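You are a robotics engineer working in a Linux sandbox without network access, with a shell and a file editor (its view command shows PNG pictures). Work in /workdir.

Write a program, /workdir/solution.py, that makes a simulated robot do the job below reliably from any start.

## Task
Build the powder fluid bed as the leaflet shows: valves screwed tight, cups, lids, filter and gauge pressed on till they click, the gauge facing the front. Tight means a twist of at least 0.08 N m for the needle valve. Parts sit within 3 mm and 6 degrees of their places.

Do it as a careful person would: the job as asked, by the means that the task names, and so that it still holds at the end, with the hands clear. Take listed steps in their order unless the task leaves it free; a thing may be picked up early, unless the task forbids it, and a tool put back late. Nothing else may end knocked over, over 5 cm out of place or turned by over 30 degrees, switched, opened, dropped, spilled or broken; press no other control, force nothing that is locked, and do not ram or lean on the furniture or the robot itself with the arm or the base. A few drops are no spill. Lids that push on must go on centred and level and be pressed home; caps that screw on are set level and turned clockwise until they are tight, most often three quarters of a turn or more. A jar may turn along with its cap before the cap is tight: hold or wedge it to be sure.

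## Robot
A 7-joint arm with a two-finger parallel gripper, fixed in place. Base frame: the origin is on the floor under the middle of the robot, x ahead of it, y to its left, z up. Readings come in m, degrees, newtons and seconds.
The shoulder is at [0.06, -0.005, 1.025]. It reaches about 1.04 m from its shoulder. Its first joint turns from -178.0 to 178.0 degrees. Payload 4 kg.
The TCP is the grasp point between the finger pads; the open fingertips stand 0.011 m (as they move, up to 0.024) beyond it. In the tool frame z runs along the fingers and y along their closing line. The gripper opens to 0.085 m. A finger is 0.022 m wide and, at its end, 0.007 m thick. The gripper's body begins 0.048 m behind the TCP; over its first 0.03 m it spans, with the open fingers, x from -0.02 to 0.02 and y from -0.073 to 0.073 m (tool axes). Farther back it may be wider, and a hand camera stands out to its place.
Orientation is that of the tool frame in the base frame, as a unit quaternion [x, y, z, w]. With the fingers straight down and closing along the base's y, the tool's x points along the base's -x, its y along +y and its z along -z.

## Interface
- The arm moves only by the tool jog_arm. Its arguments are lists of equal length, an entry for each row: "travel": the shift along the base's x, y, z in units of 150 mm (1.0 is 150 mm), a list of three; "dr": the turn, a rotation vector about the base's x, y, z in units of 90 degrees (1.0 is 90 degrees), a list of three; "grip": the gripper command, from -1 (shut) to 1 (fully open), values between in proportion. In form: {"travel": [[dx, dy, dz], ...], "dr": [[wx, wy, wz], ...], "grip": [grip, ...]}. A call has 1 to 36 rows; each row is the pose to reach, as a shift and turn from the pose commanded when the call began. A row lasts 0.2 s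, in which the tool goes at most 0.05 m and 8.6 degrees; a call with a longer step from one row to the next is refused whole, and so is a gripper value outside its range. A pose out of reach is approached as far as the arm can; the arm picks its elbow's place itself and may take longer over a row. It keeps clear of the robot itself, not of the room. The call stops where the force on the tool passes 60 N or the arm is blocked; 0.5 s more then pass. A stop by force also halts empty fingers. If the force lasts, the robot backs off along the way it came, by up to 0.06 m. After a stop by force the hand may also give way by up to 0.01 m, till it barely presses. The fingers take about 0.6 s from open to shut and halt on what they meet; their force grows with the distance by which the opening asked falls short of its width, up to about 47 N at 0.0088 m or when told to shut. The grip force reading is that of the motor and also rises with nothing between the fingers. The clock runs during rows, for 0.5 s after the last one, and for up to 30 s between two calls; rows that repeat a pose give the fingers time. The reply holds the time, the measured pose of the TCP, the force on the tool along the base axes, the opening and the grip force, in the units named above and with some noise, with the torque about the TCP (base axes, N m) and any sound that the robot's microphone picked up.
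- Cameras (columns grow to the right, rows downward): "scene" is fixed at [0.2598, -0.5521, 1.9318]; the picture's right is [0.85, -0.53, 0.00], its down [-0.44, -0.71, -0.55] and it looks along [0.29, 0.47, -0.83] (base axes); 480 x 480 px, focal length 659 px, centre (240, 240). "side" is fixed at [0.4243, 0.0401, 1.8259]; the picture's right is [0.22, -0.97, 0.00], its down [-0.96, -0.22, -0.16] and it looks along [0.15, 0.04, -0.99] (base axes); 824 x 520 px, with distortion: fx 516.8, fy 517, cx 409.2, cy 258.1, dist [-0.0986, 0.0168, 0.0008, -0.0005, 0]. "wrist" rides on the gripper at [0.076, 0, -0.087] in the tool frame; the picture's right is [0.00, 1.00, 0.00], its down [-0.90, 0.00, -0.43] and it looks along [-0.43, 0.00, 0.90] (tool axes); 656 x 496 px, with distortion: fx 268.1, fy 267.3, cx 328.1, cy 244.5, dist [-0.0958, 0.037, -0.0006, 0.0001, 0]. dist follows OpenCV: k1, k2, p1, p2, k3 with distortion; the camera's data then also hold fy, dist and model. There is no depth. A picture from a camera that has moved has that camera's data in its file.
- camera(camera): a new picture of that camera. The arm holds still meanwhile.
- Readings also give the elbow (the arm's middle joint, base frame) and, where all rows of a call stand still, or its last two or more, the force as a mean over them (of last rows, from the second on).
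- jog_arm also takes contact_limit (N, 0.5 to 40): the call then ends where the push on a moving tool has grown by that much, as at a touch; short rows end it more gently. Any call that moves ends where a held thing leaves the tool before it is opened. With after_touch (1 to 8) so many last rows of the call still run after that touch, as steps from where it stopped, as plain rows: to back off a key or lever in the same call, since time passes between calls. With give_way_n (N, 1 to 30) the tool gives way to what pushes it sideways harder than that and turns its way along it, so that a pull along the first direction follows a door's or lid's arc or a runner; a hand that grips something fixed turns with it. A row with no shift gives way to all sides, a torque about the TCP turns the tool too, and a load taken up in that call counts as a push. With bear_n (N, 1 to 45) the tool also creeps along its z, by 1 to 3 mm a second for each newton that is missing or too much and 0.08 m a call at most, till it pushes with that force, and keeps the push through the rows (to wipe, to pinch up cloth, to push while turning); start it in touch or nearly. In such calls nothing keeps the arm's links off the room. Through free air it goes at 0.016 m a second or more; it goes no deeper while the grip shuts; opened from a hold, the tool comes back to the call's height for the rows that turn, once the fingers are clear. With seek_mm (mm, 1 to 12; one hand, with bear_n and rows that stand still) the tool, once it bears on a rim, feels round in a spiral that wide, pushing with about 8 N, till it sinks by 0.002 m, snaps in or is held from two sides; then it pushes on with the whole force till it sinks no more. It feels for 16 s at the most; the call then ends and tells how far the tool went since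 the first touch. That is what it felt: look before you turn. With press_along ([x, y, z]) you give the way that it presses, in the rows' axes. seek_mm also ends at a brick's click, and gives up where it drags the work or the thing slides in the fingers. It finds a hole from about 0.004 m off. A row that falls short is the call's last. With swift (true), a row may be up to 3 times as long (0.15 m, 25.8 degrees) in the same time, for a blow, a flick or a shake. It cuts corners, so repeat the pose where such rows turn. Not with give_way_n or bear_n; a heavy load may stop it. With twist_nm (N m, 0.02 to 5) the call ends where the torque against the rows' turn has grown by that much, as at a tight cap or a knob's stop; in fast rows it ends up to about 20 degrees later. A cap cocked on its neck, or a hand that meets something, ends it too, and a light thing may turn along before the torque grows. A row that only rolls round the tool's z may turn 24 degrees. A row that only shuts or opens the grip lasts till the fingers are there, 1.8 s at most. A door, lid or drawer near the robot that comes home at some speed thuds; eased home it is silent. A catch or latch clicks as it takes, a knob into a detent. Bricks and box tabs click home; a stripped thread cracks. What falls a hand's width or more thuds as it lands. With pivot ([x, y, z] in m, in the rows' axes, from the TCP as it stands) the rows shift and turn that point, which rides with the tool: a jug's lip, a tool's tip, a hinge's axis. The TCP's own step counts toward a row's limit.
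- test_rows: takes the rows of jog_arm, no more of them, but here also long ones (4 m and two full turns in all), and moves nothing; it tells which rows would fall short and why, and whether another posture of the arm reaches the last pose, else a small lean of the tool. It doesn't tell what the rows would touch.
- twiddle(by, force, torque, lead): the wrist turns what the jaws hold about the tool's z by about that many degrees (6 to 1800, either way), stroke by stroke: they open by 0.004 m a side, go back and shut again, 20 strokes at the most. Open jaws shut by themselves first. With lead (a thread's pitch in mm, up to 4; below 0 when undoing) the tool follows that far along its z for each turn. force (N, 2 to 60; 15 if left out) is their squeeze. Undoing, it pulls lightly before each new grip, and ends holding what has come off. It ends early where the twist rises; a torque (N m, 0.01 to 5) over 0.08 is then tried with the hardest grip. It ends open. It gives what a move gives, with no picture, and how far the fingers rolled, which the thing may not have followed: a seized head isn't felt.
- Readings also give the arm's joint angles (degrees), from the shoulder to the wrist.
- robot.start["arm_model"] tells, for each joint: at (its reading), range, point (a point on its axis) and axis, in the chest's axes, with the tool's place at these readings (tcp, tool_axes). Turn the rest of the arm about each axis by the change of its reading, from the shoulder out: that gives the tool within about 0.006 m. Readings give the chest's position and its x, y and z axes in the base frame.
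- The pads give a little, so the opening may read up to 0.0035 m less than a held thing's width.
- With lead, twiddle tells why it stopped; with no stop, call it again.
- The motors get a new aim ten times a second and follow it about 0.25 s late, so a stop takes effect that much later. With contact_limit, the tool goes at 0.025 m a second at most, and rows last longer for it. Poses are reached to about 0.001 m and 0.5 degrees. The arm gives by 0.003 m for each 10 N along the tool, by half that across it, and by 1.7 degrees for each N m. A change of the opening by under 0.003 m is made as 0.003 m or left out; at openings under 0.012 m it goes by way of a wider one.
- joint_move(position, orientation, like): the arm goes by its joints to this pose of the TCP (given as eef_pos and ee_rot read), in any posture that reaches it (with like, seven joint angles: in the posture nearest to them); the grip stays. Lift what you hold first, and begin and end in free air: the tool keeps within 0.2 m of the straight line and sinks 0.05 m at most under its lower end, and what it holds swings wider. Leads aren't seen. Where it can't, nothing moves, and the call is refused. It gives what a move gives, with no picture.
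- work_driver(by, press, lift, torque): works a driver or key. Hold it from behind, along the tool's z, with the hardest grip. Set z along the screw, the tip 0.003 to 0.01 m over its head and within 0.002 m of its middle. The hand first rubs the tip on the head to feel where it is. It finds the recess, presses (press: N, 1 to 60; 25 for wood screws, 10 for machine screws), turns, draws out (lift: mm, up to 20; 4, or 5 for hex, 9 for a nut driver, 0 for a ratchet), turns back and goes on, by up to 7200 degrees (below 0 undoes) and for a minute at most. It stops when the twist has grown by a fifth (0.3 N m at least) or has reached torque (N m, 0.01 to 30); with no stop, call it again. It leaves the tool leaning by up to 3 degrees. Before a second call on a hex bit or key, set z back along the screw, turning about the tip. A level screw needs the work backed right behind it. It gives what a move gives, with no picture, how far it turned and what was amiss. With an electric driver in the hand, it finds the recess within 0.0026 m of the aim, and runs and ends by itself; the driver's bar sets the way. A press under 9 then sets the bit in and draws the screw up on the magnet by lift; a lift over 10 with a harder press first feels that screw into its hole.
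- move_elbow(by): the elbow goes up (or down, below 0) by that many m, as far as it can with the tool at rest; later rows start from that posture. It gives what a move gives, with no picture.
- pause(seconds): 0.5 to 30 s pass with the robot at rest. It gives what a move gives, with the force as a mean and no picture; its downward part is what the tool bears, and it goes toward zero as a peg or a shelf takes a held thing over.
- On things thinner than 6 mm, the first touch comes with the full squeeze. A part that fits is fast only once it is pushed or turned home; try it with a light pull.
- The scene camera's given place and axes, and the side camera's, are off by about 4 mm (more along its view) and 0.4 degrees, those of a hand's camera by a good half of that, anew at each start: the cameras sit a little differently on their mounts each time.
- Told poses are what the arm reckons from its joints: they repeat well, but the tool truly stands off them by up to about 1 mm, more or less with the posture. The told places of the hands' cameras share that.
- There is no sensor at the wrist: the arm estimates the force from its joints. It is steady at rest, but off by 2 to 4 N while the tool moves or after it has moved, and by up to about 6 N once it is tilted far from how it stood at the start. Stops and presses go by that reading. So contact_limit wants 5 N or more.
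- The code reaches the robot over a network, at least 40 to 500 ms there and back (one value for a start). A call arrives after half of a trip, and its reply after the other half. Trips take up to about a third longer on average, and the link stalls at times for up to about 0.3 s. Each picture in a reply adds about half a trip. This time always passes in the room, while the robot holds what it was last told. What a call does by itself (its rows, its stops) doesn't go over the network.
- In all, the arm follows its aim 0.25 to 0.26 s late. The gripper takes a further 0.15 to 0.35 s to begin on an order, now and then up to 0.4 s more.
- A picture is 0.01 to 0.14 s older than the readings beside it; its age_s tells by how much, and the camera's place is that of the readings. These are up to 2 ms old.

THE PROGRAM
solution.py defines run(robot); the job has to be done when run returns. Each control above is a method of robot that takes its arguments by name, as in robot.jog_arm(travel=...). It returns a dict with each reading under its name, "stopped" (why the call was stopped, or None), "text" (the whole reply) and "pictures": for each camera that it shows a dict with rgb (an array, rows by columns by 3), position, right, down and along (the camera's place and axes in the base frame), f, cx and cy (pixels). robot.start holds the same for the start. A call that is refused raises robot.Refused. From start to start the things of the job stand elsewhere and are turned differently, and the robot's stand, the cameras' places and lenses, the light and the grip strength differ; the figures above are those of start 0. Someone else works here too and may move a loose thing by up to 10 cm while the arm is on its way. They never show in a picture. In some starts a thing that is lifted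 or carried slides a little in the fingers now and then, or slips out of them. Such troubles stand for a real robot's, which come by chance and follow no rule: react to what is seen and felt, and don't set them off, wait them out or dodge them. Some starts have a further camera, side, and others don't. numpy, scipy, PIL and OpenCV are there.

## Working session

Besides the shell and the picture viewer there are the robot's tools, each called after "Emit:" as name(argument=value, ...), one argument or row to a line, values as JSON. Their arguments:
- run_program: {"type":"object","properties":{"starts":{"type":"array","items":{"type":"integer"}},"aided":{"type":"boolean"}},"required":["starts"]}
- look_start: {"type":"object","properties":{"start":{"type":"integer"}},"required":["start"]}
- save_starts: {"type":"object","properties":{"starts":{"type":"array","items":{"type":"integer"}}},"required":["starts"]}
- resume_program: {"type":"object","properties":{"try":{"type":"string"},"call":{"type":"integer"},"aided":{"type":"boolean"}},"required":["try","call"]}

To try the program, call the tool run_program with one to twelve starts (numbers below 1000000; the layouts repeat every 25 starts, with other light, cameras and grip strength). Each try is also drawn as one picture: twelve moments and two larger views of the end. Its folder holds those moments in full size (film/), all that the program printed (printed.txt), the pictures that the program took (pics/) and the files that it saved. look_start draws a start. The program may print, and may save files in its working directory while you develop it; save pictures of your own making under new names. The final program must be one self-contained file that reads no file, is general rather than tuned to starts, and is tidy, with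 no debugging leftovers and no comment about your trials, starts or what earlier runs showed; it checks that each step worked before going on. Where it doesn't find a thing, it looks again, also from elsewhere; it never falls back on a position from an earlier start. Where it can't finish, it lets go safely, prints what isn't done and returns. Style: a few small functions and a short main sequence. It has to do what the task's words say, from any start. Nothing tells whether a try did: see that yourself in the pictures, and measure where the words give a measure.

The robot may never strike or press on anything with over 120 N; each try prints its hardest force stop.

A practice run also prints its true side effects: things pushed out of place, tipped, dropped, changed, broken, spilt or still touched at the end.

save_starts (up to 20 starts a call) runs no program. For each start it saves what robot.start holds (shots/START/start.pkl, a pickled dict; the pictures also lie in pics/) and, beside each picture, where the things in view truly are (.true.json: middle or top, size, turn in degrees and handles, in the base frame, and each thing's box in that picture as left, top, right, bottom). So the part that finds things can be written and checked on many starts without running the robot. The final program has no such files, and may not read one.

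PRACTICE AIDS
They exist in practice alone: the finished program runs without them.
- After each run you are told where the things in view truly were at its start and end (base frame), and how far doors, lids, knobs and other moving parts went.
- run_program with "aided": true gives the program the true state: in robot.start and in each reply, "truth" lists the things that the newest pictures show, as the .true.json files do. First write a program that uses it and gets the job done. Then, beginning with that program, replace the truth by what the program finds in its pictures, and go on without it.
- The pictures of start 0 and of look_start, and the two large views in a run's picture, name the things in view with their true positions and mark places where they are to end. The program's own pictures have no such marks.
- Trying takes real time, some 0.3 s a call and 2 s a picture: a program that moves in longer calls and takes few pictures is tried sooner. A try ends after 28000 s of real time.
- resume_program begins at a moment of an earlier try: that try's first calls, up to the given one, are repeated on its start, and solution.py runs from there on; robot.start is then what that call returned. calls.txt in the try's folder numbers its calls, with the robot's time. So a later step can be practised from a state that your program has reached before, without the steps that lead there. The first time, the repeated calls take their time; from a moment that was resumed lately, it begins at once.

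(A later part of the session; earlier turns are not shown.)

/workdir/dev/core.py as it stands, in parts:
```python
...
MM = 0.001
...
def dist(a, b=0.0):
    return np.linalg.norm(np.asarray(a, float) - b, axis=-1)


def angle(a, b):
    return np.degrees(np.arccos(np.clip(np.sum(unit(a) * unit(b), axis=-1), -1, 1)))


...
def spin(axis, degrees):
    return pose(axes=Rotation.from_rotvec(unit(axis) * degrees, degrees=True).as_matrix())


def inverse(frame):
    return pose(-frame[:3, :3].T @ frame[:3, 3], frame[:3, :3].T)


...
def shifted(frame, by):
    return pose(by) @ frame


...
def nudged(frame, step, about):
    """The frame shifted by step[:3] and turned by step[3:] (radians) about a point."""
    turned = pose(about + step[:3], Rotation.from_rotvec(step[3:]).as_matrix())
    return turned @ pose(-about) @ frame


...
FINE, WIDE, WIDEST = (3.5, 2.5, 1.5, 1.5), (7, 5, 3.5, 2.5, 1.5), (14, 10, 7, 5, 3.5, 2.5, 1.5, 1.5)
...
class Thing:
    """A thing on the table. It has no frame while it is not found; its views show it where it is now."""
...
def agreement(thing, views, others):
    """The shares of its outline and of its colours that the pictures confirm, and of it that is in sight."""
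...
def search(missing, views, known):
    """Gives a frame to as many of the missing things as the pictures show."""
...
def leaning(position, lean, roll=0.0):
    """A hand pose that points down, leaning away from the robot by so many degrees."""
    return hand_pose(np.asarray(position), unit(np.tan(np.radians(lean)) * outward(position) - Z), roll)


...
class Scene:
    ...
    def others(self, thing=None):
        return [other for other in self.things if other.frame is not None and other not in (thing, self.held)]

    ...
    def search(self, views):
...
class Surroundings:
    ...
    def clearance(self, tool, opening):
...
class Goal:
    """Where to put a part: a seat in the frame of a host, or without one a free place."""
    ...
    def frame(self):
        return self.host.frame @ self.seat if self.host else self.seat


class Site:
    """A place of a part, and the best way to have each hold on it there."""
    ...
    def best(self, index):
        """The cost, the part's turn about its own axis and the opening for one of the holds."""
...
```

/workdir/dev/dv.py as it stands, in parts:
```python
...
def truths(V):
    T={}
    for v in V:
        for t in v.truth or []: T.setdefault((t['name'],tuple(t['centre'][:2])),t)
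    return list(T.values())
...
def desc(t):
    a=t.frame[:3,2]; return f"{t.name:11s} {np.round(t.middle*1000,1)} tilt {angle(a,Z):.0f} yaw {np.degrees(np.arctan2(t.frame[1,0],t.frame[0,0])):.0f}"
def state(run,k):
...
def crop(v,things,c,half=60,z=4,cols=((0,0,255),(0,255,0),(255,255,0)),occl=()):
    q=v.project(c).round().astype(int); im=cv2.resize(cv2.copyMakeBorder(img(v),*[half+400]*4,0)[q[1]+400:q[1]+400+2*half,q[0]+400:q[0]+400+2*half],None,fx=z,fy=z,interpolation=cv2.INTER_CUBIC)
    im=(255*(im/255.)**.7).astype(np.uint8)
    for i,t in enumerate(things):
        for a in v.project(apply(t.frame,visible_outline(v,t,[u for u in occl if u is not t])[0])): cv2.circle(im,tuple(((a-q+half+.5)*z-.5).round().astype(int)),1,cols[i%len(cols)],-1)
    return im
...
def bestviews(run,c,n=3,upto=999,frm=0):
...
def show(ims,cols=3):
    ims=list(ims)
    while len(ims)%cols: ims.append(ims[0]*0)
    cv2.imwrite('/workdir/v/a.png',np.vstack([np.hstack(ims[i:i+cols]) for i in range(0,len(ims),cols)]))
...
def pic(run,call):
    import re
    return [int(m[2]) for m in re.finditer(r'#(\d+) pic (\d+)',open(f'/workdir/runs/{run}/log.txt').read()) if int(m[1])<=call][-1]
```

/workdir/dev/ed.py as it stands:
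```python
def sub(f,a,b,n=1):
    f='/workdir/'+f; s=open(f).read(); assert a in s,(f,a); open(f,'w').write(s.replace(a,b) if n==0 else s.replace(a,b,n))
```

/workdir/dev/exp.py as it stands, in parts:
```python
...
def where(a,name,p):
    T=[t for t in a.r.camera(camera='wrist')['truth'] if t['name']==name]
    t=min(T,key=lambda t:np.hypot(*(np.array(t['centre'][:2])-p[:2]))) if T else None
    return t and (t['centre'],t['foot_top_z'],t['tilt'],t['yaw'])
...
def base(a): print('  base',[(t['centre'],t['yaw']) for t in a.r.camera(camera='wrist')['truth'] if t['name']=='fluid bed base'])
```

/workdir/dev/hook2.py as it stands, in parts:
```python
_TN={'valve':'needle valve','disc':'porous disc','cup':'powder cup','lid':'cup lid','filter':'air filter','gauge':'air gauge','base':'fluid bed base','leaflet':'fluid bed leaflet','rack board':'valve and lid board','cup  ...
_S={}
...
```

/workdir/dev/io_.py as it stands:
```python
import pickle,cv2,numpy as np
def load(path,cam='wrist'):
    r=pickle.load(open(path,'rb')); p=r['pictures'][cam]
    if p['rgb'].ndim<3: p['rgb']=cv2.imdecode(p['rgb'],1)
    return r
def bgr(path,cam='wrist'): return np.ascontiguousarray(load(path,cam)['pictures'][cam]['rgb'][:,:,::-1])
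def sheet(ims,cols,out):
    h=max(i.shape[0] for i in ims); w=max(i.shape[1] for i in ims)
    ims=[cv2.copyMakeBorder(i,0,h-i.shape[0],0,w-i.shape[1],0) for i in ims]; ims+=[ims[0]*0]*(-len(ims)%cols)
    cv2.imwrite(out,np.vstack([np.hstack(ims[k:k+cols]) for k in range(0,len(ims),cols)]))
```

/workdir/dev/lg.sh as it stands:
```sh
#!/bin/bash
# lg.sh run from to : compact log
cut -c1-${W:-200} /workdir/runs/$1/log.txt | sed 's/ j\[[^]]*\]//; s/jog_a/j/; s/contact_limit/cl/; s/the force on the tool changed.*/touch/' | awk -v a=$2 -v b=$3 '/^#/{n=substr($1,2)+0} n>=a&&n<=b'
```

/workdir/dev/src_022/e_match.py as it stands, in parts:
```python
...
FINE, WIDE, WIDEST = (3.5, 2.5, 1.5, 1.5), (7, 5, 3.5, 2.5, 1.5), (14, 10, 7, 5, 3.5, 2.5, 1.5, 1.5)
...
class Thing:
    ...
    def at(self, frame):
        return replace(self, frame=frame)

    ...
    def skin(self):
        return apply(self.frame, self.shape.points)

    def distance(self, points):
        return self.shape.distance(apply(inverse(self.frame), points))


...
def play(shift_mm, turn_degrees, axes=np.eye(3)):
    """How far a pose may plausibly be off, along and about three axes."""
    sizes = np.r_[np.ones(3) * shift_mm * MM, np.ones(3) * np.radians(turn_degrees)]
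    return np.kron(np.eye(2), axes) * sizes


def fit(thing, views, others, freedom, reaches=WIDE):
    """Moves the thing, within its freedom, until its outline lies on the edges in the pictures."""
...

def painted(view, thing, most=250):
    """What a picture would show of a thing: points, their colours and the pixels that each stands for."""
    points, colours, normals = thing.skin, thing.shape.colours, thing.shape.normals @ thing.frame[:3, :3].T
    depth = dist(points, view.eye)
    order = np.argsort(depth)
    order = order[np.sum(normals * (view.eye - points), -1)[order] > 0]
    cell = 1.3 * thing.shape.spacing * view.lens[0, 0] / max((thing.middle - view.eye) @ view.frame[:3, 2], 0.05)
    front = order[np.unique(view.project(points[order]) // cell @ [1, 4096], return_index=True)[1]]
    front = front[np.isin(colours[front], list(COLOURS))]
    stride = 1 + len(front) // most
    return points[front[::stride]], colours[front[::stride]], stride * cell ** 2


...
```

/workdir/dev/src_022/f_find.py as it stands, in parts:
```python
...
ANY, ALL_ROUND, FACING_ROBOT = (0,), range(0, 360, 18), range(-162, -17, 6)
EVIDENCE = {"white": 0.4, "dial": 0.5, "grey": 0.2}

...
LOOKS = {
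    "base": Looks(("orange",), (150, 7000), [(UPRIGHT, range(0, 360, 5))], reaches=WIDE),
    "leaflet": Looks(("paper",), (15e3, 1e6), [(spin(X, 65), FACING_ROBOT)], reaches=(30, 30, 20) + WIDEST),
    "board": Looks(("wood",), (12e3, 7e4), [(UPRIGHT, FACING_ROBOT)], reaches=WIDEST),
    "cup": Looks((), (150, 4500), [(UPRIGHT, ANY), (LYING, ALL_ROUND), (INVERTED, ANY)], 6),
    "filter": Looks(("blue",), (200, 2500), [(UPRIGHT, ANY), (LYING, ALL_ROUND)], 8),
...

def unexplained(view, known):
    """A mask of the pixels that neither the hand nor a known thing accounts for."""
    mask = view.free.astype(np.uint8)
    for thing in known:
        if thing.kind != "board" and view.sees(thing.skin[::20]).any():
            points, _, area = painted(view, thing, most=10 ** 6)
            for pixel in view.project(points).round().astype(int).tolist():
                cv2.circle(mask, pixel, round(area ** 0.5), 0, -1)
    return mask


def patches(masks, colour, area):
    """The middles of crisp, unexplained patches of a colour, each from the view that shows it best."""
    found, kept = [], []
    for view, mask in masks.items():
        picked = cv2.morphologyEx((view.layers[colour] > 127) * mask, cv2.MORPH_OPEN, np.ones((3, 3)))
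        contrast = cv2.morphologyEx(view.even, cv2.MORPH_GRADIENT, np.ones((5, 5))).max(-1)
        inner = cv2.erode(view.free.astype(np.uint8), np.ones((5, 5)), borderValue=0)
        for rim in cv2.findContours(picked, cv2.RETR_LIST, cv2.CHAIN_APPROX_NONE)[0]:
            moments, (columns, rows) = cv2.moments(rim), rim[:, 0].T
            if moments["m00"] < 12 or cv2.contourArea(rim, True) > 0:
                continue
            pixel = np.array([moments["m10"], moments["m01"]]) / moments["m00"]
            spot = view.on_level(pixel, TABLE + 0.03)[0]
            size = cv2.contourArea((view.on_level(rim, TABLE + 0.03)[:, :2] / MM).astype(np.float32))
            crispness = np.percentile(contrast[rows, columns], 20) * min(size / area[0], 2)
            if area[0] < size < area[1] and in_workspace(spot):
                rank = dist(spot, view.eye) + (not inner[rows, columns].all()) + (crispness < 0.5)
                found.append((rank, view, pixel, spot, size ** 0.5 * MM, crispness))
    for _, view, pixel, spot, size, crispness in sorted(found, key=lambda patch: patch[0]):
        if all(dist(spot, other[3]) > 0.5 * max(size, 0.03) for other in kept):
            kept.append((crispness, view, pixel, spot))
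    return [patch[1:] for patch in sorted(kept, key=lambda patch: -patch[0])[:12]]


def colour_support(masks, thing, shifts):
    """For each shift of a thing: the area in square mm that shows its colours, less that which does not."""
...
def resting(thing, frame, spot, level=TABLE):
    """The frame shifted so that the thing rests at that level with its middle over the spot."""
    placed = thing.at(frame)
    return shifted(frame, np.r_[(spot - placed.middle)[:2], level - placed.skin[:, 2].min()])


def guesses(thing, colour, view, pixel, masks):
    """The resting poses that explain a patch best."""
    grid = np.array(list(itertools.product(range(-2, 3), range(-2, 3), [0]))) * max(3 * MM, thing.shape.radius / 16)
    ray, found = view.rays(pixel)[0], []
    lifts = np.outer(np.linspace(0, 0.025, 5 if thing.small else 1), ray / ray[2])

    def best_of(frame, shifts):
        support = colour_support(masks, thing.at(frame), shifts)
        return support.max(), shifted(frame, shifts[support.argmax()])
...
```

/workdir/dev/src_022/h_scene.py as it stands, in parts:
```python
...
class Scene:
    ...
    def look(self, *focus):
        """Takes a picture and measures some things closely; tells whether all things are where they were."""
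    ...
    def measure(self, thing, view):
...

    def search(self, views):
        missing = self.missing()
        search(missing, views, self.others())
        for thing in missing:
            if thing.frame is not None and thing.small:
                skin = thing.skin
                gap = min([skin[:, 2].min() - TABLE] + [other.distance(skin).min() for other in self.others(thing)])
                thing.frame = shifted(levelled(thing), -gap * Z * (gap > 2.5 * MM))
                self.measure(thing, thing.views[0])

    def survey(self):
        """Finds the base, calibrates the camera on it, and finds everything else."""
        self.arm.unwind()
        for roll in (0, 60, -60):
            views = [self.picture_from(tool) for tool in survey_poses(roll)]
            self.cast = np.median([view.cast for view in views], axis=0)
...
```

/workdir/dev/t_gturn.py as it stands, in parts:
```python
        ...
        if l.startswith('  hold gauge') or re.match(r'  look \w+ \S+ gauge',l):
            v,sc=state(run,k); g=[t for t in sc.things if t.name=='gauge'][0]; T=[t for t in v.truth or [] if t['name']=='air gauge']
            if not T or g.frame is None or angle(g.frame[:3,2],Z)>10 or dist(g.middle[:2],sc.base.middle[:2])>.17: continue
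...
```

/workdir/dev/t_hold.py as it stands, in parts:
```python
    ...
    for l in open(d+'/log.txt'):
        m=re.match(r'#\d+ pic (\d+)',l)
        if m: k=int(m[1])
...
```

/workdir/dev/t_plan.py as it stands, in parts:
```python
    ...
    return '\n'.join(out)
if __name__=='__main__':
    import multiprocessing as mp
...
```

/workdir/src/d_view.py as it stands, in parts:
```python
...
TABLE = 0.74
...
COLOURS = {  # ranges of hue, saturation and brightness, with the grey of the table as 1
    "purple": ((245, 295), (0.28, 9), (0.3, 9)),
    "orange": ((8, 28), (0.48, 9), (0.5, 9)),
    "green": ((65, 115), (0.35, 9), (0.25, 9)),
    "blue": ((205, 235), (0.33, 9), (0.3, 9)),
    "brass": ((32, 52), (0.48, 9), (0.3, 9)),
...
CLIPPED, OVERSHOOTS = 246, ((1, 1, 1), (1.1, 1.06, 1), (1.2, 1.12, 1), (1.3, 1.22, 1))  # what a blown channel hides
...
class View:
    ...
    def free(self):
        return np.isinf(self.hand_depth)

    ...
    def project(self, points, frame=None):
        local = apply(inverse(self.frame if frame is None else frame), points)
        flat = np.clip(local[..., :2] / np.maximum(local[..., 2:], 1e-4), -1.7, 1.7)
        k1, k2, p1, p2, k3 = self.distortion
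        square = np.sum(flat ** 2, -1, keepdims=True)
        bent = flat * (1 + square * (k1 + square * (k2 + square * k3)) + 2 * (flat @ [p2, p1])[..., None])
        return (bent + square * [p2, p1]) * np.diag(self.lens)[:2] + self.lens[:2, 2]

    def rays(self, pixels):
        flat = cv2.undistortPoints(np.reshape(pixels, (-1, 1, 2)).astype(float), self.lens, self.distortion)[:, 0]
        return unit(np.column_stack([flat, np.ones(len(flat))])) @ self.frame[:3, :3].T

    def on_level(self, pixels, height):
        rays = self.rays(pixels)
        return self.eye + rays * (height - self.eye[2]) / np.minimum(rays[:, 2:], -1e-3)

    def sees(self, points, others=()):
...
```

View /workdir/v/a.png

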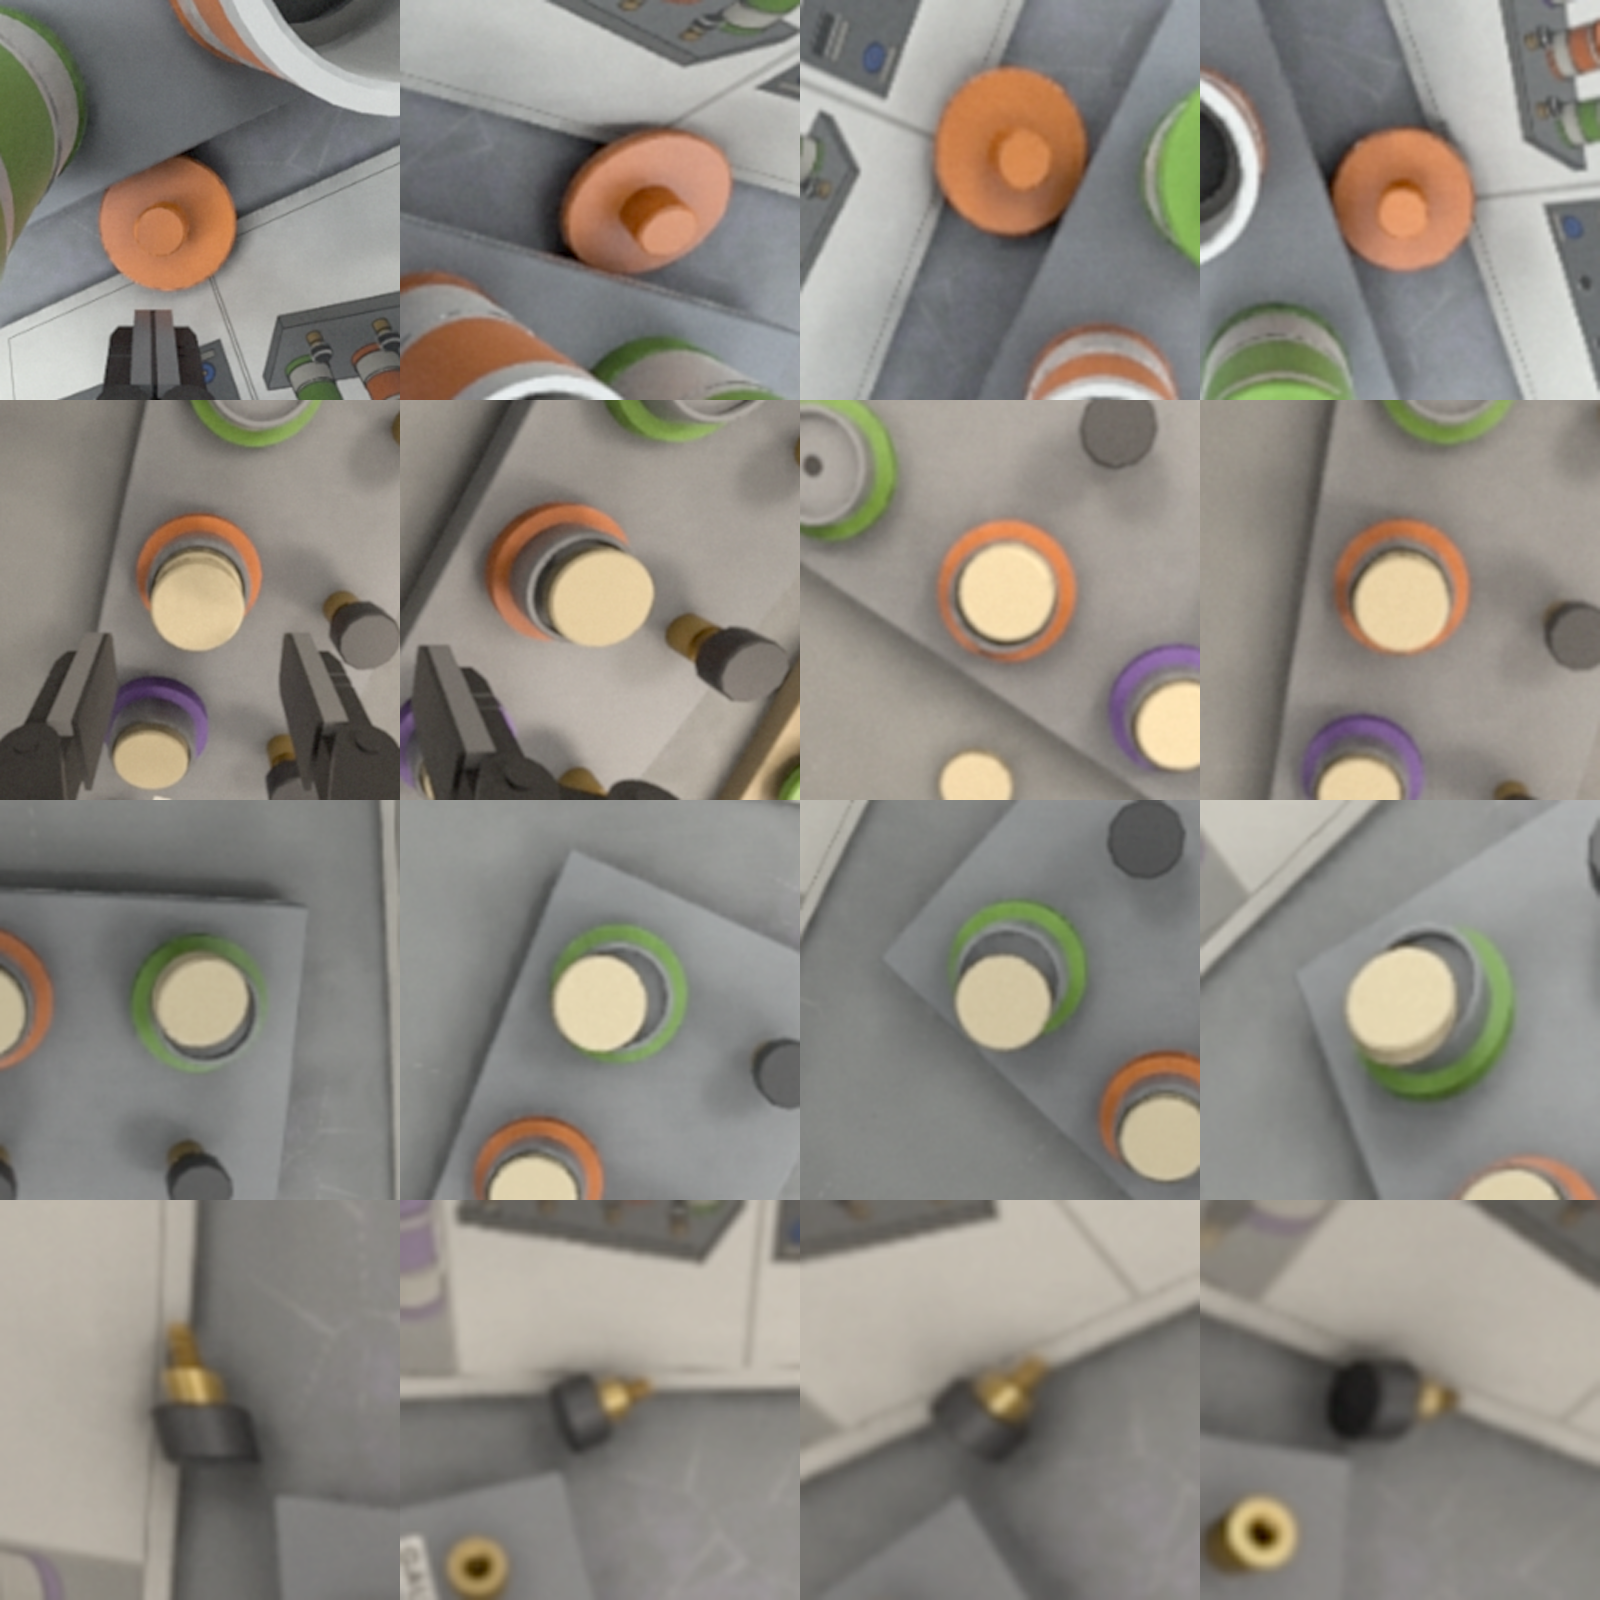

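```bash
cd /workdir/dev; cat > a.py <<'E'
from dv import *
ims=[]
for r,call,name in (('022_start85',360,'valve'),('022_start78',306,'valve')):
    v,sc=state(r,pic(r,call)); k=pic(r,call)
    S=pickle.load(open(f'/workdir/runs/{r}/s{k+1:03d}.pkl','rb')); v,sc=state(r,k+1)
    t=[t for t in sc.things if t.name==name][0]; print(desc(t),[(u['centre'],u['tilt']) for u in v.truth if u['name']=='needle valve'], (inverse(sc.base.frame)@t.frame)[:3].round(3).tolist())
    st=Site(sc,t,Goal(None,t.frame)); print('feasible',sum(np.isfinite(st.best(i)[0]) for i in range(len(st.holds))),len(st.holds))
    out=[]
    for i,h in enumerate(st.holds):
        for j in range(len(st.frames)):
            if np.isfinite(st.costs[i,j]): out.append((round(min(st.around.clearance(st.tools[i,j],h.width+.006),st.around.clearance(st.tools[i,j],h.width))*1000,1),round(h.width*1000),round(angle(st.tools[i,j][:3,2],-Z))))
    print(sorted(out)[::-1][:6])
    for k in (bestviews(r,t.middle,3,frm=k-12,upto=k+1)*3)[:3]:
        v,_=state(r,k); d=dist(v.eye,t.middle); h=int(268*.075/d); ims.append(cv2.resize(crop(v,[t],t.middle,half=h),(400,400)))
show(ims,3)
E
python3 a.py; cd ..; dev/lg.sh 022_start78 306 322 | cut -c1-170
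```

```text
valve       [650.3  25.5 757.2] tilt 111 yaw -176 [([0.719, 0.093, 0.783], 0), ([0.636, 0.074, 0.783], 0), ([0.873, -0.012, 0.753], 90)] [[0.988, -0.067, -0.142, 0.03], [-0.156, -0.359, -0.92, 0.025], [0.011, 0.931, -0.365, 0.024]]
feasible 0 111
[(np.float64(-0.7), 25, 39), (np.float64(-0.7), 25, 39), (np.float64(-0.7), 25, 39), (np.float64(-0.7), 25, 39), (np.float64(-0.8), 25, 40), (np.float64(-0.8), 25, 40)]
valve       [767.2 -89.1 749.6] tilt 68 yaw -167 [([0.673, 0.123, 0.783], 0), ([0.766, -0.089, 0.75], 63), ([0.746, 0.079, 0.783], 0)] [[0.711, -0.323, 0.624, -0.171], [0.696, 0.202, -0.689, 0.105], [0.097, 0.925, 0.368, 0.003]]
feasible 0 111
[(np.float64(-0.4), 25, 33), (np.float64(-0.4), 25, 33), (np.float64(-0.4), 25, 28), (np.float64(-0.4), 25, 28), (np.float64(-0.9), 25, 28), (np.float64(-0.9), 25, 28)]
#306 j6 t631 p[673.3,123.5,847.4] F[-0.1,0.2,-1.5] Tz-0.06 w36.7  
SCREW_TIGHT True
ATTACH valve
PLAN 0.7s cost inf
#307 j1 t633 p[673.0,123.2,864.1] F[0.1,0.8,-1.4] Tz-0.07 w36.7  
#308 j2 t634 p[673.1,123.2,864.2] F[-0.3,0.5,-1.2] Tz-0.07 w0.0  
#309 j23 t639 p[779.0,-77.7,817.5] F[-0.8,0.2,0.3] Tz-0.05 w0.0  
#310 pic 70
  look True 0.2s
#311 j1 t641 p[778.4,-77.1,800.9] F[-0.9,0.0,-0.8] Tz-0.01 w0.0  
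#312 j4 t642 p[778.5,-77.2,787.9] F[-1.2,-1.6,1.6] Tz0.16 w0.0 {'cl': 6} 
#313 j12 t645 p[757.6,-83.5,767.2] F[-0.9,0.3,-0.3] Tz0.05 w0.0 {'bear_n': 6} 
#314 j6 t647 p[756.9,-83.2,802.7] F[-1.0,-0.3,-0.6] Tz-0.03 w1.9  
DRAG None
#315 j13 t650 p[725.6,-83.5,976.5] F[-0.9,0.6,-0.5] Tz-0.06 w1.9  
#316 pic 71
#317 j12 t654 p[726.0,-83.7,976.2] F[-1.8,1.0,-2.0] Tz-0.08 w1.9  
#318 pic 72
#319 j12 t657 p[726.1,-83.9,976.7] F[-1.1,0.7,0.0] Tz-0.04 w1.9  
#320 pic 73
SEARCH 4s mount [ 0.4  3.7 -2.3]
    leaflet [949.5, 103.4, 873.0] [0.9, 0.33, 0.54] err[-29.5, 109.4, -0.0] tilt 65/0
    valve [737.9, -107.1, 749.8] [0.93, 0.85, 1.0] err[0.9, 0.9, -0.2] tilt 66/63
PLAN 0.1s cost 2.3 valve [737.9, -107.1, 749.8] pitch 38 w25 open 41 holdcost 1.0 -> base [602.0, 169.0, 766.0] tilt 0
#321 j1 t663 p[726.0,-83.8,975.9] F[-1.1,1.0,0.0] Tz0.01 w1.9  
#322 j2 t664 p[726.0,-83.8,975.9] F[-1.0,1.0,0.0] Tz0.01 w40.8  
```

View /workdir/v/a.png

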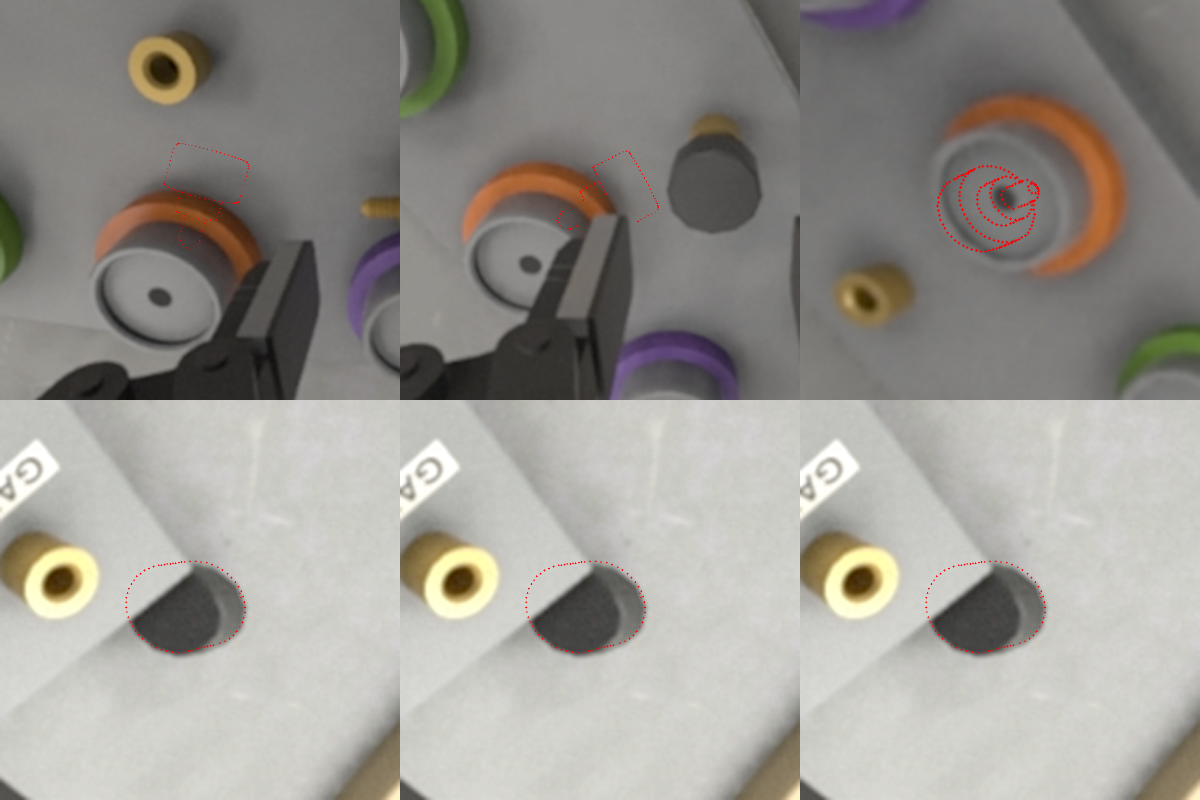

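```bash
cd /workdir/dev
cat > bench.py <<'E'
from dv import *
import re
TN={'valve':'needle valve','disc':'porous disc','cup':'powder cup','lid':'cup lid','filter':'air filter','gauge':'air gauge'}
def episodes(prefixes):
    for d in sorted(sum((glob.glob(f'/workdir/runs/{p}*') for p in prefixes),[])):
        if not os.path.exists(d+'/log.txt'): continue
        L=open(d+'/log.txt').read().splitlines(); pics=[]; first=True; seen=set()
        for i,l in enumerate(L):
            m=re.match(r'#\d+ pic (\d+)',l)
            if m: pics.append(int(m[1]))
            elif l.startswith('  look'): pics=[]
            elif l.startswith('SEARCH'):
                W=[]
                for x in L[i+1:]:
                    m=re.match(r'    ([a-z ]+?) (NONE|\[(.*?)\])',x)
                    if not m: break
                    W.append((m[1],m[3] and np.array(eval(m[3]))/1000))
                if not first and pics and any(n.split()[-1] in TN for n,_ in W): yield d.split('/')[-1],pics,W
                first=False; pics=[]
def setup(run,pics,W,load=True):
    v,sc=state(run,pics[-1]); V=[state(run,k)[0] for k in pics[:-1]]+[v]; sc.held=None; miss=[]
    for n,c in W:
        ts=[t for t in sc.things if t.name==n and t not in miss and (t.frame is None)==(c is None)]
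        t=ts[0] if c is None else min(ts,key=lambda t:dist(t.middle,c))
        if t.small: t.frame=None; miss.append(t)
    S=pickle.load(open(f'/workdir/runs/{run}/s{pics[-1]:03d}.pkl','rb'))
    have=[(t.kind,t.middle) for t in sc.others() if t.small]+[(n.split()[-1],Thing(n,sc.base.frame@s).middle) for n,s in S['seats']]
    T=truths(V); tr=[u for u in T if u['name'] in [TN[t.kind] for t in miss] and not any(TN[k]==u['name'] and dist(c,u['centre'])<.008 for k,c in have)]
    return V,sc,miss,tr
if __name__=='__main__':
    E=[]; keys=set()
    for e in episodes(sys.argv[1:]):
        try: V,sc,miss,tr=setup(*e)
        except Exception as x: print('skip',e[0],e[1][0],repr(x)[:50]); continue
        key=(e[0],len(e[1]),tuple(t.name for t in miss),tuple(tuple(np.round(u['centre'],2)) for u in tr))
        if key not in keys: keys.add(key); E.append(e)
    old=pickle.load(open('eps.pkl','rb')) if os.path.exists('eps.pkl') else []
    E=[e for e in old if e[0] not in {x[0] for x in E}]+E
    pickle.dump(E,open('eps.pkl','wb')); print(len(E))
E
time python3 bench.py 014 015 016 020 021 022
cat > bench2.py <<'E'
from bench import *
from multiprocessing import Pool
def one(ie):
    i,e=ie; V,sc,miss,tr=setup(*e); t0=time.process_time(); extra=sc.search(V); out=[]; left=list(tr); bad=0
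    for t in miss:
        if t.frame is None: out.append(f'{t.name} NONE'); continue
        c=[u for u in tr if u['name']==TN[t.kind]]; u=min(c,key=lambda u:dist(u['centre'],t.middle)) if c else None; a=np.round(agreement(t,t.views,sc.others(t)),2).tolist()
        if u and dist(u['centre'],t.middle)<.012:
            dt=angle(t.frame[:3,2],Z); dt=min(abs(dt-u['tilt']),abs(180-dt-u['tilt']) if t.kind=='disc' else 999); e_=dist(u['centre'],t.middle)*1000
            out.append(f"{t.name} ok {e_:.0f}mm {dt:.0f}/{u['tilt']}deg {a}"); left=[x for x in left if x is not u]; bad+=dt>7 or e_>4.5 or a[0]<.75
        else: out.append(f'{t.name} PHANTOM {(t.middle*1000).round().tolist()} {a}'); bad+=1
    if any(t.frame is None for t in miss) or any('PHANTOM' in o for o in out): out+=[f"MISSED {u['name']} {u['centre']} {u['tilt']}" for u in left]; bad+=len(left)
    if extra: out.append('hints '+str([(np.array(x)*1000).round().tolist() for x in extra]))
    return bad,time.process_time()-t0,f'{i} {e[0][:3]}_{e[0][9:]} p{e[1][0]}+{len(e[1])} {time.process_time()-t0:.0f}s '+'; '.join(out).replace(', ',',')
E=list(enumerate(pickle.load(open('eps.pkl','rb'))))
sel=[int(a) for a in sys.argv[1:] if a.isdigit()]
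if sel: E=[E[i] for i in sel]
with Pool(2) as p: R=p.map(one,E,1)
for b,t,s in R:
    if b or sel or 'all' in sys.argv: print(s)
print('episodes',len(R),'bad',sum(b>0 for b,_,_ in R),'cpu',round(sum(t for _,t,_ in R)))
E
time python3 bench2.py
```

```text
75
1 014_26 p90+3 19s gauge NONE; MISSED air gauge [0.816,0.091,0.755] 68
2 014_26 p93+10 27s gauge NONE; MISSED air gauge [0.816,0.091,0.755] 68
3 014_27 p26+3 4s valve PHANTOM [723.0,262.0,775.0] [0.62,0.97,0.95]; MISSED needle valve [0.549,-0.308,0.767] 98
19 015_61 p65+3 0s purple cup NONE; MISSED powder cup [0.627,0.173,0.812] 0
20 015_61 p68+10 1s purple cup NONE; MISSED powder cup [0.627,0.173,0.812] 0
21 015_61 p118+5 1s purple cup PHANTOM [610.0,223.0,783.0] [0.49,0.78,0.66]; MISSED powder cup [0.627,0.173,0.812] 0
43 022_78 p35+3 4s valve ok 1mm 5/63deg [0.9,0.9,1.0]; orange lid NONE; MISSED cup lid [0.642,-0.344,0.765] 0
50 022_80 p27+3 3s valve NONE; MISSED needle valve [0.092,-0.214,0.013] 90
51 022_80 p30+10 4s valve NONE; MISSED needle valve [0.092,-0.214,0.013] 90
60 022_84 p38+3 1s disc PHANTOM [633.0,-235.0,753.0] [0.77,0.81,0.26]; MISSED porous disc [0.749,0.082,0.793] 9
62 022_84 p52+3 1s disc NONE; MISSED porous disc [0.749,0.085,0.801] 0
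65 022_85 p36+3 3s valve PHANTOM [650.0,25.0,757.0] [0.72,0.91,0.38]; MISSED needle valve [0.638,0.059,0.78] 104
66 022_85 p41+3 4s valve PHANTOM [642.0,49.0,766.0] [0.96,0.95,0.83]; MISSED needle valve [0.638,0.059,0.78] 104; MISSED needle valve [0.873,-0.012,0.753] 90
67 022_85 p51+3 4s valve ok 2mm 1/90deg [0.72,0.89,1.0]
69 022_85 p69+3 4s valve NONE; MISSED needle valve [0.715,0.085,0.783] 0; MISSED needle valve [0.632,0.065,0.783] 0; MISSED needle valve [0.873,-0.012,0.753] 90
70 022_85 p72+10 5s valve PHANTOM [734.0,357.0,778.0] [0.62,0.94,0.94]; MISSED needle valve [0.715,0.085,0.783] 0; MISSED needle valve [0.632,0.065,0.783] 0; MISSED needle valve [0.873,-0.012,0.753] 90
71 022_85 p103+3 4s valve NONE; MISSED needle valve [0.873,-0.012,0.753] 90
72 022_85 p106+10 5s valve NONE; MISSED needle valve [0.873,-0.012,0.753] 90
73 022_86 p43+3 0s disc NONE; MISSED porous disc [0.789,0.145,0.794] 12
74 022_86 p46+10 1s disc NONE; MISSED porous disc [0.789,0.145,0.794] 12
episodes 75 bad 20 cpu 237
real	3m20.350s
user	3m12.625s
sys	0m4.107s

real	2m30.374s
user	4m52.341s
sys	0m0.797s
```

```bash
cd /workdir/dev; cat > e.py <<'E'
from ed import sub
f='src/e_match.py'
sub(f,'''def painted(view, thing, most=250):''','''def painted(view, thing, most=250, palette=tuple(COLOURS)):''')
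sub(f,'''front[np.isin(colours[front], list(COLOURS))]''','''front[np.isin(colours[front], palette)]''')
f='src/f_find.py'
s=open('/workdir/'+f).read()
a=s.index('def unexplained'); b=s.index('def patches')
s=s[:a]+'''def unexplained(view, known):
    """A mask of the pixels that neither the hand nor the colours of a known thing account for."""
    mask = view.free.astype(np.uint8)
    for thing in known:
        if thing.kind != "board" and view.sees(thing.skin[::20]).any():
            points, colours, area = painted(view, thing, 10 ** 6, (*COLOURS, "hollow"))
            if thing.kind == "leaflet":
                colours = np.where(points[:, 2] > TABLE + 0.035, "print", colours)
            for colour in set(colours):
                cover = np.zeros_like(mask)
                for pixel in view.project(points[colours == colour]).round().astype(int).tolist():
                    cv2.circle(cover, pixel, round(area ** 0.5), 1, -1)
                mask[cover * view.layers.get(colour, 255) > 60] = 0
    return mask


'''+s[b:]
a=s.index('def guesses')
s=s[:a]+'''def guesses(thing, colour, view, pixel, masks, tumbled):
    """The poses that explain a patch best: at rest on something low, or if tumbled also higher up and leaning."""
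    grid = np.array(list(itertools.product(range(-2, 3), range(-2, 3), [0]))) * max(3 * MM, thing.shape.radius / 16)
    ray, found = view.rays(pixel)[0], []
    lifts = np.outer(np.arange(19 if tumbled else 5 if thing.small else 1) * 6 * MM, ray / ray[2])[:, None]

    def best_of(frame, shifts):
        support = colour_support(masks, thing.at(frame), shifts)
        return support.max(), shifted(frame, shifts[support.argmax()])

    def anchored(frame):
        frame = resting(thing, frame, view.on_level(pixel, TABLE + 0.03)[0])
        points, colours, _ = painted(view, thing.at(frame))
        anchor = (points[colours == colour] if colour in colours else points).mean(0)
        return best_of(shifted(frame, view.on_level(pixel, anchor[2])[0] - anchor), np.vstack(grid + lifts))

    def climbed(guess, turns):
        shifts = np.vstack((grid + np.array([lifts[0], lifts[1], -lifts[1]]) if tumbled else grid[None]) / 2)
        for _ in range(8):
            frames = [nudged(guess[1], np.r_[0, 0, 0, np.radians(turn)], thing.at(guess[1]).middle) for turn in turns]
            better = max((best_of(frame, shifts) for frame in frames), key=lambda other: other[0])
            if better[0] <= guess[0] + 0.005 * abs(guess[0]):
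                break
            guess = better
        return guess

    for rest, headings in LOOKS[thing.kind].rests:
        tried = [anchored(spin(Z, heading) @ rest) for heading in headings]
        steps = np.diag([15 * tumbled, 15 * tumbled, np.ptp(headings[:2]) / 2])
        turns = np.unique(np.vstack([0 * X, steps, -steps]), axis=0)
        found += [(guess, turns) for before, guess, after in zip(tried[-1:] + tried, tried, tried[1:] + tried)
                  if guess[0] >= max(before[0], after[0], 0)]
    found = [climbed(*peak) for peak in sorted(found, key=lambda peak: -peak[0][0])[:5]]
    return [frame for support, frame in found if support > 0.6 * max(guess[0] for guess in found)]


def leads(wanted, masks, tumbled):
    """Poses worth trying for a thing, each with the views that show its place."""
    def near(spot, first=None):
        return sorted((view for view in masks if view is first or view.sees(spot[None])[0]),
                      key=lambda view: (view is not first, dist(view.eye, spot)))[:4]

    looks = LOOKS[wanted.kind]
    if wanted.last_frame is not None:
        yield wanted.last_frame, near(wanted.at(wanted.last_frame).middle)
    for colour in looks.colours or wanted.name.split()[:1]:
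        for view, pixel, spot in patches(masks, colour, looks.area):
            views = near(spot, view)
            for frame in guesses(wanted, colour, view, pixel, {other: masks[other] for other in views[:3]}, tumbled):
                yield frame, views


def candidates(wanted, masks, known, tumbled):
    """Poses at which the pictures may show a thing, each with a score and a certainty."""
    looks = LOOKS[wanted.kind]
    tilt = 12 if tumbled else looks.tilt
    freedom = play(4 if wanted.small else (25, 25, 0.01), (tilt, tilt, 8))
    for frame, views in leads(wanted, masks, tumbled):
        thing = replace(wanted, frame=frame, views=tuple(views))
        fit(thing, views, known, freedom, WIDE if tumbled else looks.reaches)
        edges, colours, sight = agreement(thing, views, known)
        if (len(views) > 1 and edges > (0.45 if thing.small else 0.35) and colours > (0.42 if edges < 0.7 else 0.3)
                and sight > 0.25 and thing.skin[:, 2].min() > TABLE - 5 * MM):
            support = colour_support({view: masks[view] for view in views}, thing, np.zeros((1, 3)))[0]
            yield support * edges ** 2, edges - max(0.6 - sight, 0) if thing.small else 1, thing


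def crowds(one, other):
    """Whether one thing would stand in another."""
    if dist(one.middle, other.middle) > one.shape.radius + other.shape.radius or other.small > one.small:
        return False
    if one.small > other.small:
        return np.mean(other.distance(one.skin[::3]) < -2.5 * MM) > 0.15
    return max(np.mean(a.distance(b.skin[::3]) < 1.5 * MM) for a, b in ((one, other), (other, one))) > 0.15


def search(missing, views, known, certainty=SURE, tumbled=False):
    """Gives a frame to as many of the missing things as the pictures show; lists those that need a closer look."""
    hints = []
    for kinds in ("base", "leaflet", "cup lid filter", "disc", "gauge valve", "board"):
        wanted = [thing for thing in missing if thing.kind in kinds.split()]
        masks = {view: unexplained(view, known) for view in views} if wanted else {}
        scored = [entry for sort in {thing.name: thing for thing in wanted}.values()
                  for entry in candidates(sort, masks, known, tumbled)]
        for score, sure, candidate in sorted(scored, key=lambda entry: -entry[0]):
            thing = next((t for t in wanted if t.name == candidate.name and t.frame is None), None)
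            if thing and not any(crowds(candidate, other) for other in known):
                if sure > certainty:
                    thing.frame, thing.views = candidate.frame, candidate.views
                    known = known + [thing]
                else:
                    hints.append((score, candidate))
    return hints
'''
s=s.replace('''EVIDENCE = {''','''SURE, LIKELY = 0.72, 0.58  # shares of a thing's outline that the pictures confirm
EVIDENCE = {''')
open('/workdir/'+f,'w').write(s)
f='src/h_scene.py'
sub(f,'''    def search(self, views):
        missing = self.missing()
        search(missing, views, self.others())
''','''    def search(self, views, certainty=SURE):
        """Searches pictures for what is missing; gives the spots that deserve a closer look."""
        missing, spots = self.missing(), []
        hints = search(missing, views, self.others())
        hints += search([thing for thing in self.missing() if thing.small], views, self.others(), certainty, True)
''')
sub(f,'''                self.measure(thing, thing.views[0])
''','''                self.measure(thing, thing.views[0])
        for _, hint in sorted(hints, key=lambda entry: -entry[0]):
            if (hint.name in [thing.name for thing in self.missing()] and all(dist(hint.middle, spots) > 0.04)
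                    and not any(crowds(hint, other) for other in self.others())):
                spots.append(hint.middle)
        return spots[:3]
'''.replace('all(dist(hint.middle, spots) > 0.04)','all(dist(hint.middle, spot) > 0.04 for spot in spots)'))
E
python3 e.py; cd ..; python3 build.py; cd dev; time python3 bench2.py
```

```text
1 014_26 p90+3 48s gauge NONE; MISSED air gauge [0.816,0.091,0.755] 68; hints [[725.0,291.0,764.0]]
2 014_26 p93+10 77s gauge NONE; MISSED air gauge [0.816,0.091,0.755] 68; hints [[817.0,93.0,753.0]]
3 014_27 p26+3 11s valve NONE; MISSED needle valve [0.549,-0.308,0.767] 98; hints [[724.0,250.0,772.0],[652.0,203.0,769.0],[704.0,133.0,784.0]]
21 015_61 p118+5 4s purple cup NONE; MISSED powder cup [0.627,0.173,0.812] 0; hints [[613.0,217.0,779.0],[623.0,189.0,820.0]]
39 021_77 p44+3 14s valve NONE; MISSED needle valve [0.691,-0.122,0.753] 90; hints [[689.0,-121.0,752.0],[440.0,93.0,766.0]]
43 022_78 p35+3 7s valve ok 1mm 5/63deg [0.9,0.9,1.0]; orange lid NONE; MISSED cup lid [0.642,-0.344,0.765] 0
50 022_80 p27+3 12s valve NONE; MISSED needle valve [0.092,-0.214,0.013] 90
51 022_80 p30+10 14s valve NONE; MISSED needle valve [0.092,-0.214,0.013] 90
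55 022_80 p136+3 12s valve ok 3mm 7/0deg [1.0,0.99,0.92]
60 022_84 p38+3 3s disc ok 2mm 9/9deg [0.92,0.95,1.0]
62 022_84 p52+3 4s disc ok 2mm 7/0deg [0.94,0.95,1.0]
65 022_85 p36+3 11s valve NONE; MISSED needle valve [0.638,0.059,0.78] 104; hints [[639.0,50.0,774.0]]
66 022_85 p41+3 4s valve PHANTOM [643.0,48.0,767.0] [0.98,0.95,0.82]; MISSED needle valve [0.638,0.059,0.78] 104; MISSED needle valve [0.873,-0.012,0.753] 90
67 022_85 p51+3 4s valve ok 2mm 4/90deg [0.74,0.88,1.0]
69 022_85 p69+3 11s valve NONE; MISSED needle valve [0.715,0.085,0.783] 0; MISSED needle valve [0.632,0.065,0.783] 0; MISSED needle valve [0.873,-0.012,0.753] 90; hints [[872.0,-7.0,751.0]]
71 022_85 p103+3 11s valve NONE; MISSED needle valve [0.873,-0.012,0.753] 90
episodes 75 bad 16 cpu 411
real	4m2.709s
user	7m47.355s
sys	0m1.316s
```

```bash
cd /workdir/dev; cat > bench3.py <<'E'
from bench import *
import core
E=pickle.load(open('eps.pkl','rb')); ims=[]
for i in map(int,sys.argv[1:]):
    V,sc,miss,tr=setup(*E[i]); u=tr[-1]; c=np.array(u['centre']); t=[t for t in miss if TN[t.kind]==u['name']][0]; known=sc.others()
    masks={v:unexplained(v,known) for v in V}; best=[]
    near=[(col,V.index(v),(s*1000).round().tolist()) for col in LOOKS[t.kind].colours or t.name.split()[:1] for v,p,s in patches(masks,col,LOOKS[t.kind].area) if dist(s[:2],c[:2])<.06]
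    _p=core.patches; core.patches=lambda *a:[x for x in _p(*a) if dist(x[2][:2],c[:2])<.06]
    for tumbled in (False,True):
        for f,vs in leads(t,masks,tumbled):
            x=replace(t,frame=f,views=tuple(vs)); tl=12 if tumbled else LOOKS[t.kind].tilt; fit(x,vs,known,play(4,(tl,tl,8)),WIDE if tumbled else FINE)
            a=agreement(x,vs,known); best.append((a[0],x,f"T{int(tumbled)} {((x.middle-c)*1000).round().tolist()} tilt {angle(x.frame[:3,2],Z):.0f} {np.round(a,2).tolist()} sup {colour_support({v:masks[v] for v in vs},x,np.zeros((1,3)))[0]:.0f}"))
    core.patches=_p; best.sort(key=lambda b:-b[0]); print(i,u['name'],u['centre'],u['tilt'],'patches',near); [print('    ',b[2]) for b in best[:4]]
    vs=sorted((v for v in V if v.sees(c[None])[0]),key=lambda v:dist(v.eye,c))[:3] or V[:1]
    for v in (vs*3)[:3]:
        h=int(268*.05/((c-v.eye)@v.frame[:3,2])); ims.append(cv2.resize(crop(v,[b[1] for b in best[:1]],c,half=h,z=6,occl=known),(300,300)))
show(ims,6)
E
python3 bench3.py 1 2 39 43 65 66 69 71
```

```text
1 air gauge [0.816, 0.091, 0.755] 68 patches [('black', 1, [790.0, 86.0, 770.0])]
     T0 [-12.0, 8.0, -8.0] tilt 92 [0.36, 0.89, 1.0] sup 910
     T1 [-10.0, 7.0, -8.0] tilt 61 [0.33, 0.9, 1.0] sup 992
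     T0 [-32.0, -5.0, -6.0] tilt 82 [0.28, 0.96, 0.84] sup 785
     T0 [-32.0, -2.0, -6.0] tilt 80 [0.26, 0.95, 0.83] sup 790
2 air gauge [0.816, 0.091, 0.755] 68 patches [('black', 1, [763.0, 107.0, 770.0]), ('black', 6, [818.0, 37.0, 770.0])]
     T1 [1.0, -14.0, -9.0] tilt 21 [0.81, 0.93, 1.0] sup 838
     T1 [1.0, 2.0, -2.0] tilt 73 [0.67, 0.89, 1.0] sup 874
     T0 [1.0, 2.0, -5.0] tilt 85 [0.56, 0.89, 1.0] sup 897
     T1 [14.0, -7.0, -5.0] tilt 61 [0.52, 0.91, 0.99] sup 769
39 needle valve [0.691, -0.122, 0.753] 90 patches [('black', 0, [700.0, -113.0, 770.0])]
     T0 [-2.0, 1.0, -1.0] tilt 91 [0.62, 0.83, 1.0] sup 327
     T1 [13.0, 5.0, -14.0] tilt 22 [0.58, 0.91, 1.0] sup 395
     T1 [13.0, 6.0, -12.0] tilt 26 [0.58, 0.9, 1.0] sup 387
     T1 [11.0, 12.0, -15.0] tilt 33 [0.54, 0.92, 1.0] sup 388
43 needle valve [0.766, -0.089, 0.75] 63 patches [('black', 1, [765.0, -73.0, 770.0])]
     T1 [-0.0, 8.0, -6.0] tilt 5 [0.97, 0.97, 1.0] sup 399
     T0 [1.0, 0.0, 0.0] tilt 68 [0.87, 0.9, 1.0] sup 386
     T1 [0.0, 12.0, -4.0] tilt 13 [0.86, 0.94, 1.0] sup 404
     T1 [-0.0, 12.0, -3.0] tilt 17 [0.85, 0.93, 1.0] sup 399
65 needle valve [0.638, 0.059, 0.78] 104 patches [('black', 2, [651.0, 46.0, 770.0])]
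     T0 [12.0, -31.0, -23.0] tilt 86 [0.71, 0.89, 0.57] sup 234
     T1 [1.0, -9.0, -6.0] tilt 62 [0.57, 0.86, 1.0] sup 367
     T0 [3.0, -5.0, -9.0] tilt 78 [0.45, 0.89, 0.99] sup 344
     T1 [11.0, -19.0, -15.0] tilt 34 [0.43, 0.85, 1.0] sup 350
66 needle valve [0.873, -0.012, 0.753] 90 patches [('black', 2, [844.0, -20.0, 770.0])]
     T1 [-17.0, -16.0, 19.0] tilt 85 [0.56, 0.85, 1.0] sup 263
     T1 [-30.0, -10.0, 15.0] tilt 29 [0.41, 0.9, 1.0] sup 430
     T1 [-54.0, -23.0, 50.0] tilt 88 [0.36, 0.86, 0.99] sup 461
     T1 [-44.0, -20.0, 43.0] tilt 92 [0.36, 0.87, 1.0] sup 463
69 needle valve [0.873, -0.012, 0.753] 90 patches [('black', 2, [853.0, 5.0, 770.0])]
     T0 [-3.0, 1.0, 5.0] tilt 94 [0.69, 0.85, 1.0] sup 380
     T1 [-1.0, 5.0, -2.0] tilt 61 [0.66, 0.92, 1.0] sup 443
     T1 [-9.0, 10.0, -8.0] tilt 2 [0.56, 0.93, 1.0] sup 459
     T1 [1.0, 11.0, -1.0] tilt 68 [0.48, 0.89, 1.0] sup 422
71 needle valve [0.873, -0.012, 0.753] 90 patches [('black', 1, [862.0, 16.0, 770.0])]
     T0 [-8.0, 17.0, 17.0] tilt 79 [0.67, 0.94, 1.0] sup 488
     T1 [-11.0, 30.0, 11.0] tilt 4 [0.48, 0.96, 1.0] sup 528
     T0 [-10.0, 28.0, 7.0] tilt 8 [0.44, 0.99, 1.0] sup 520
     T1 [-40.0, 81.0, 101.0] tilt 83 [0.39, 0.73, 1.0] sup 315
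```

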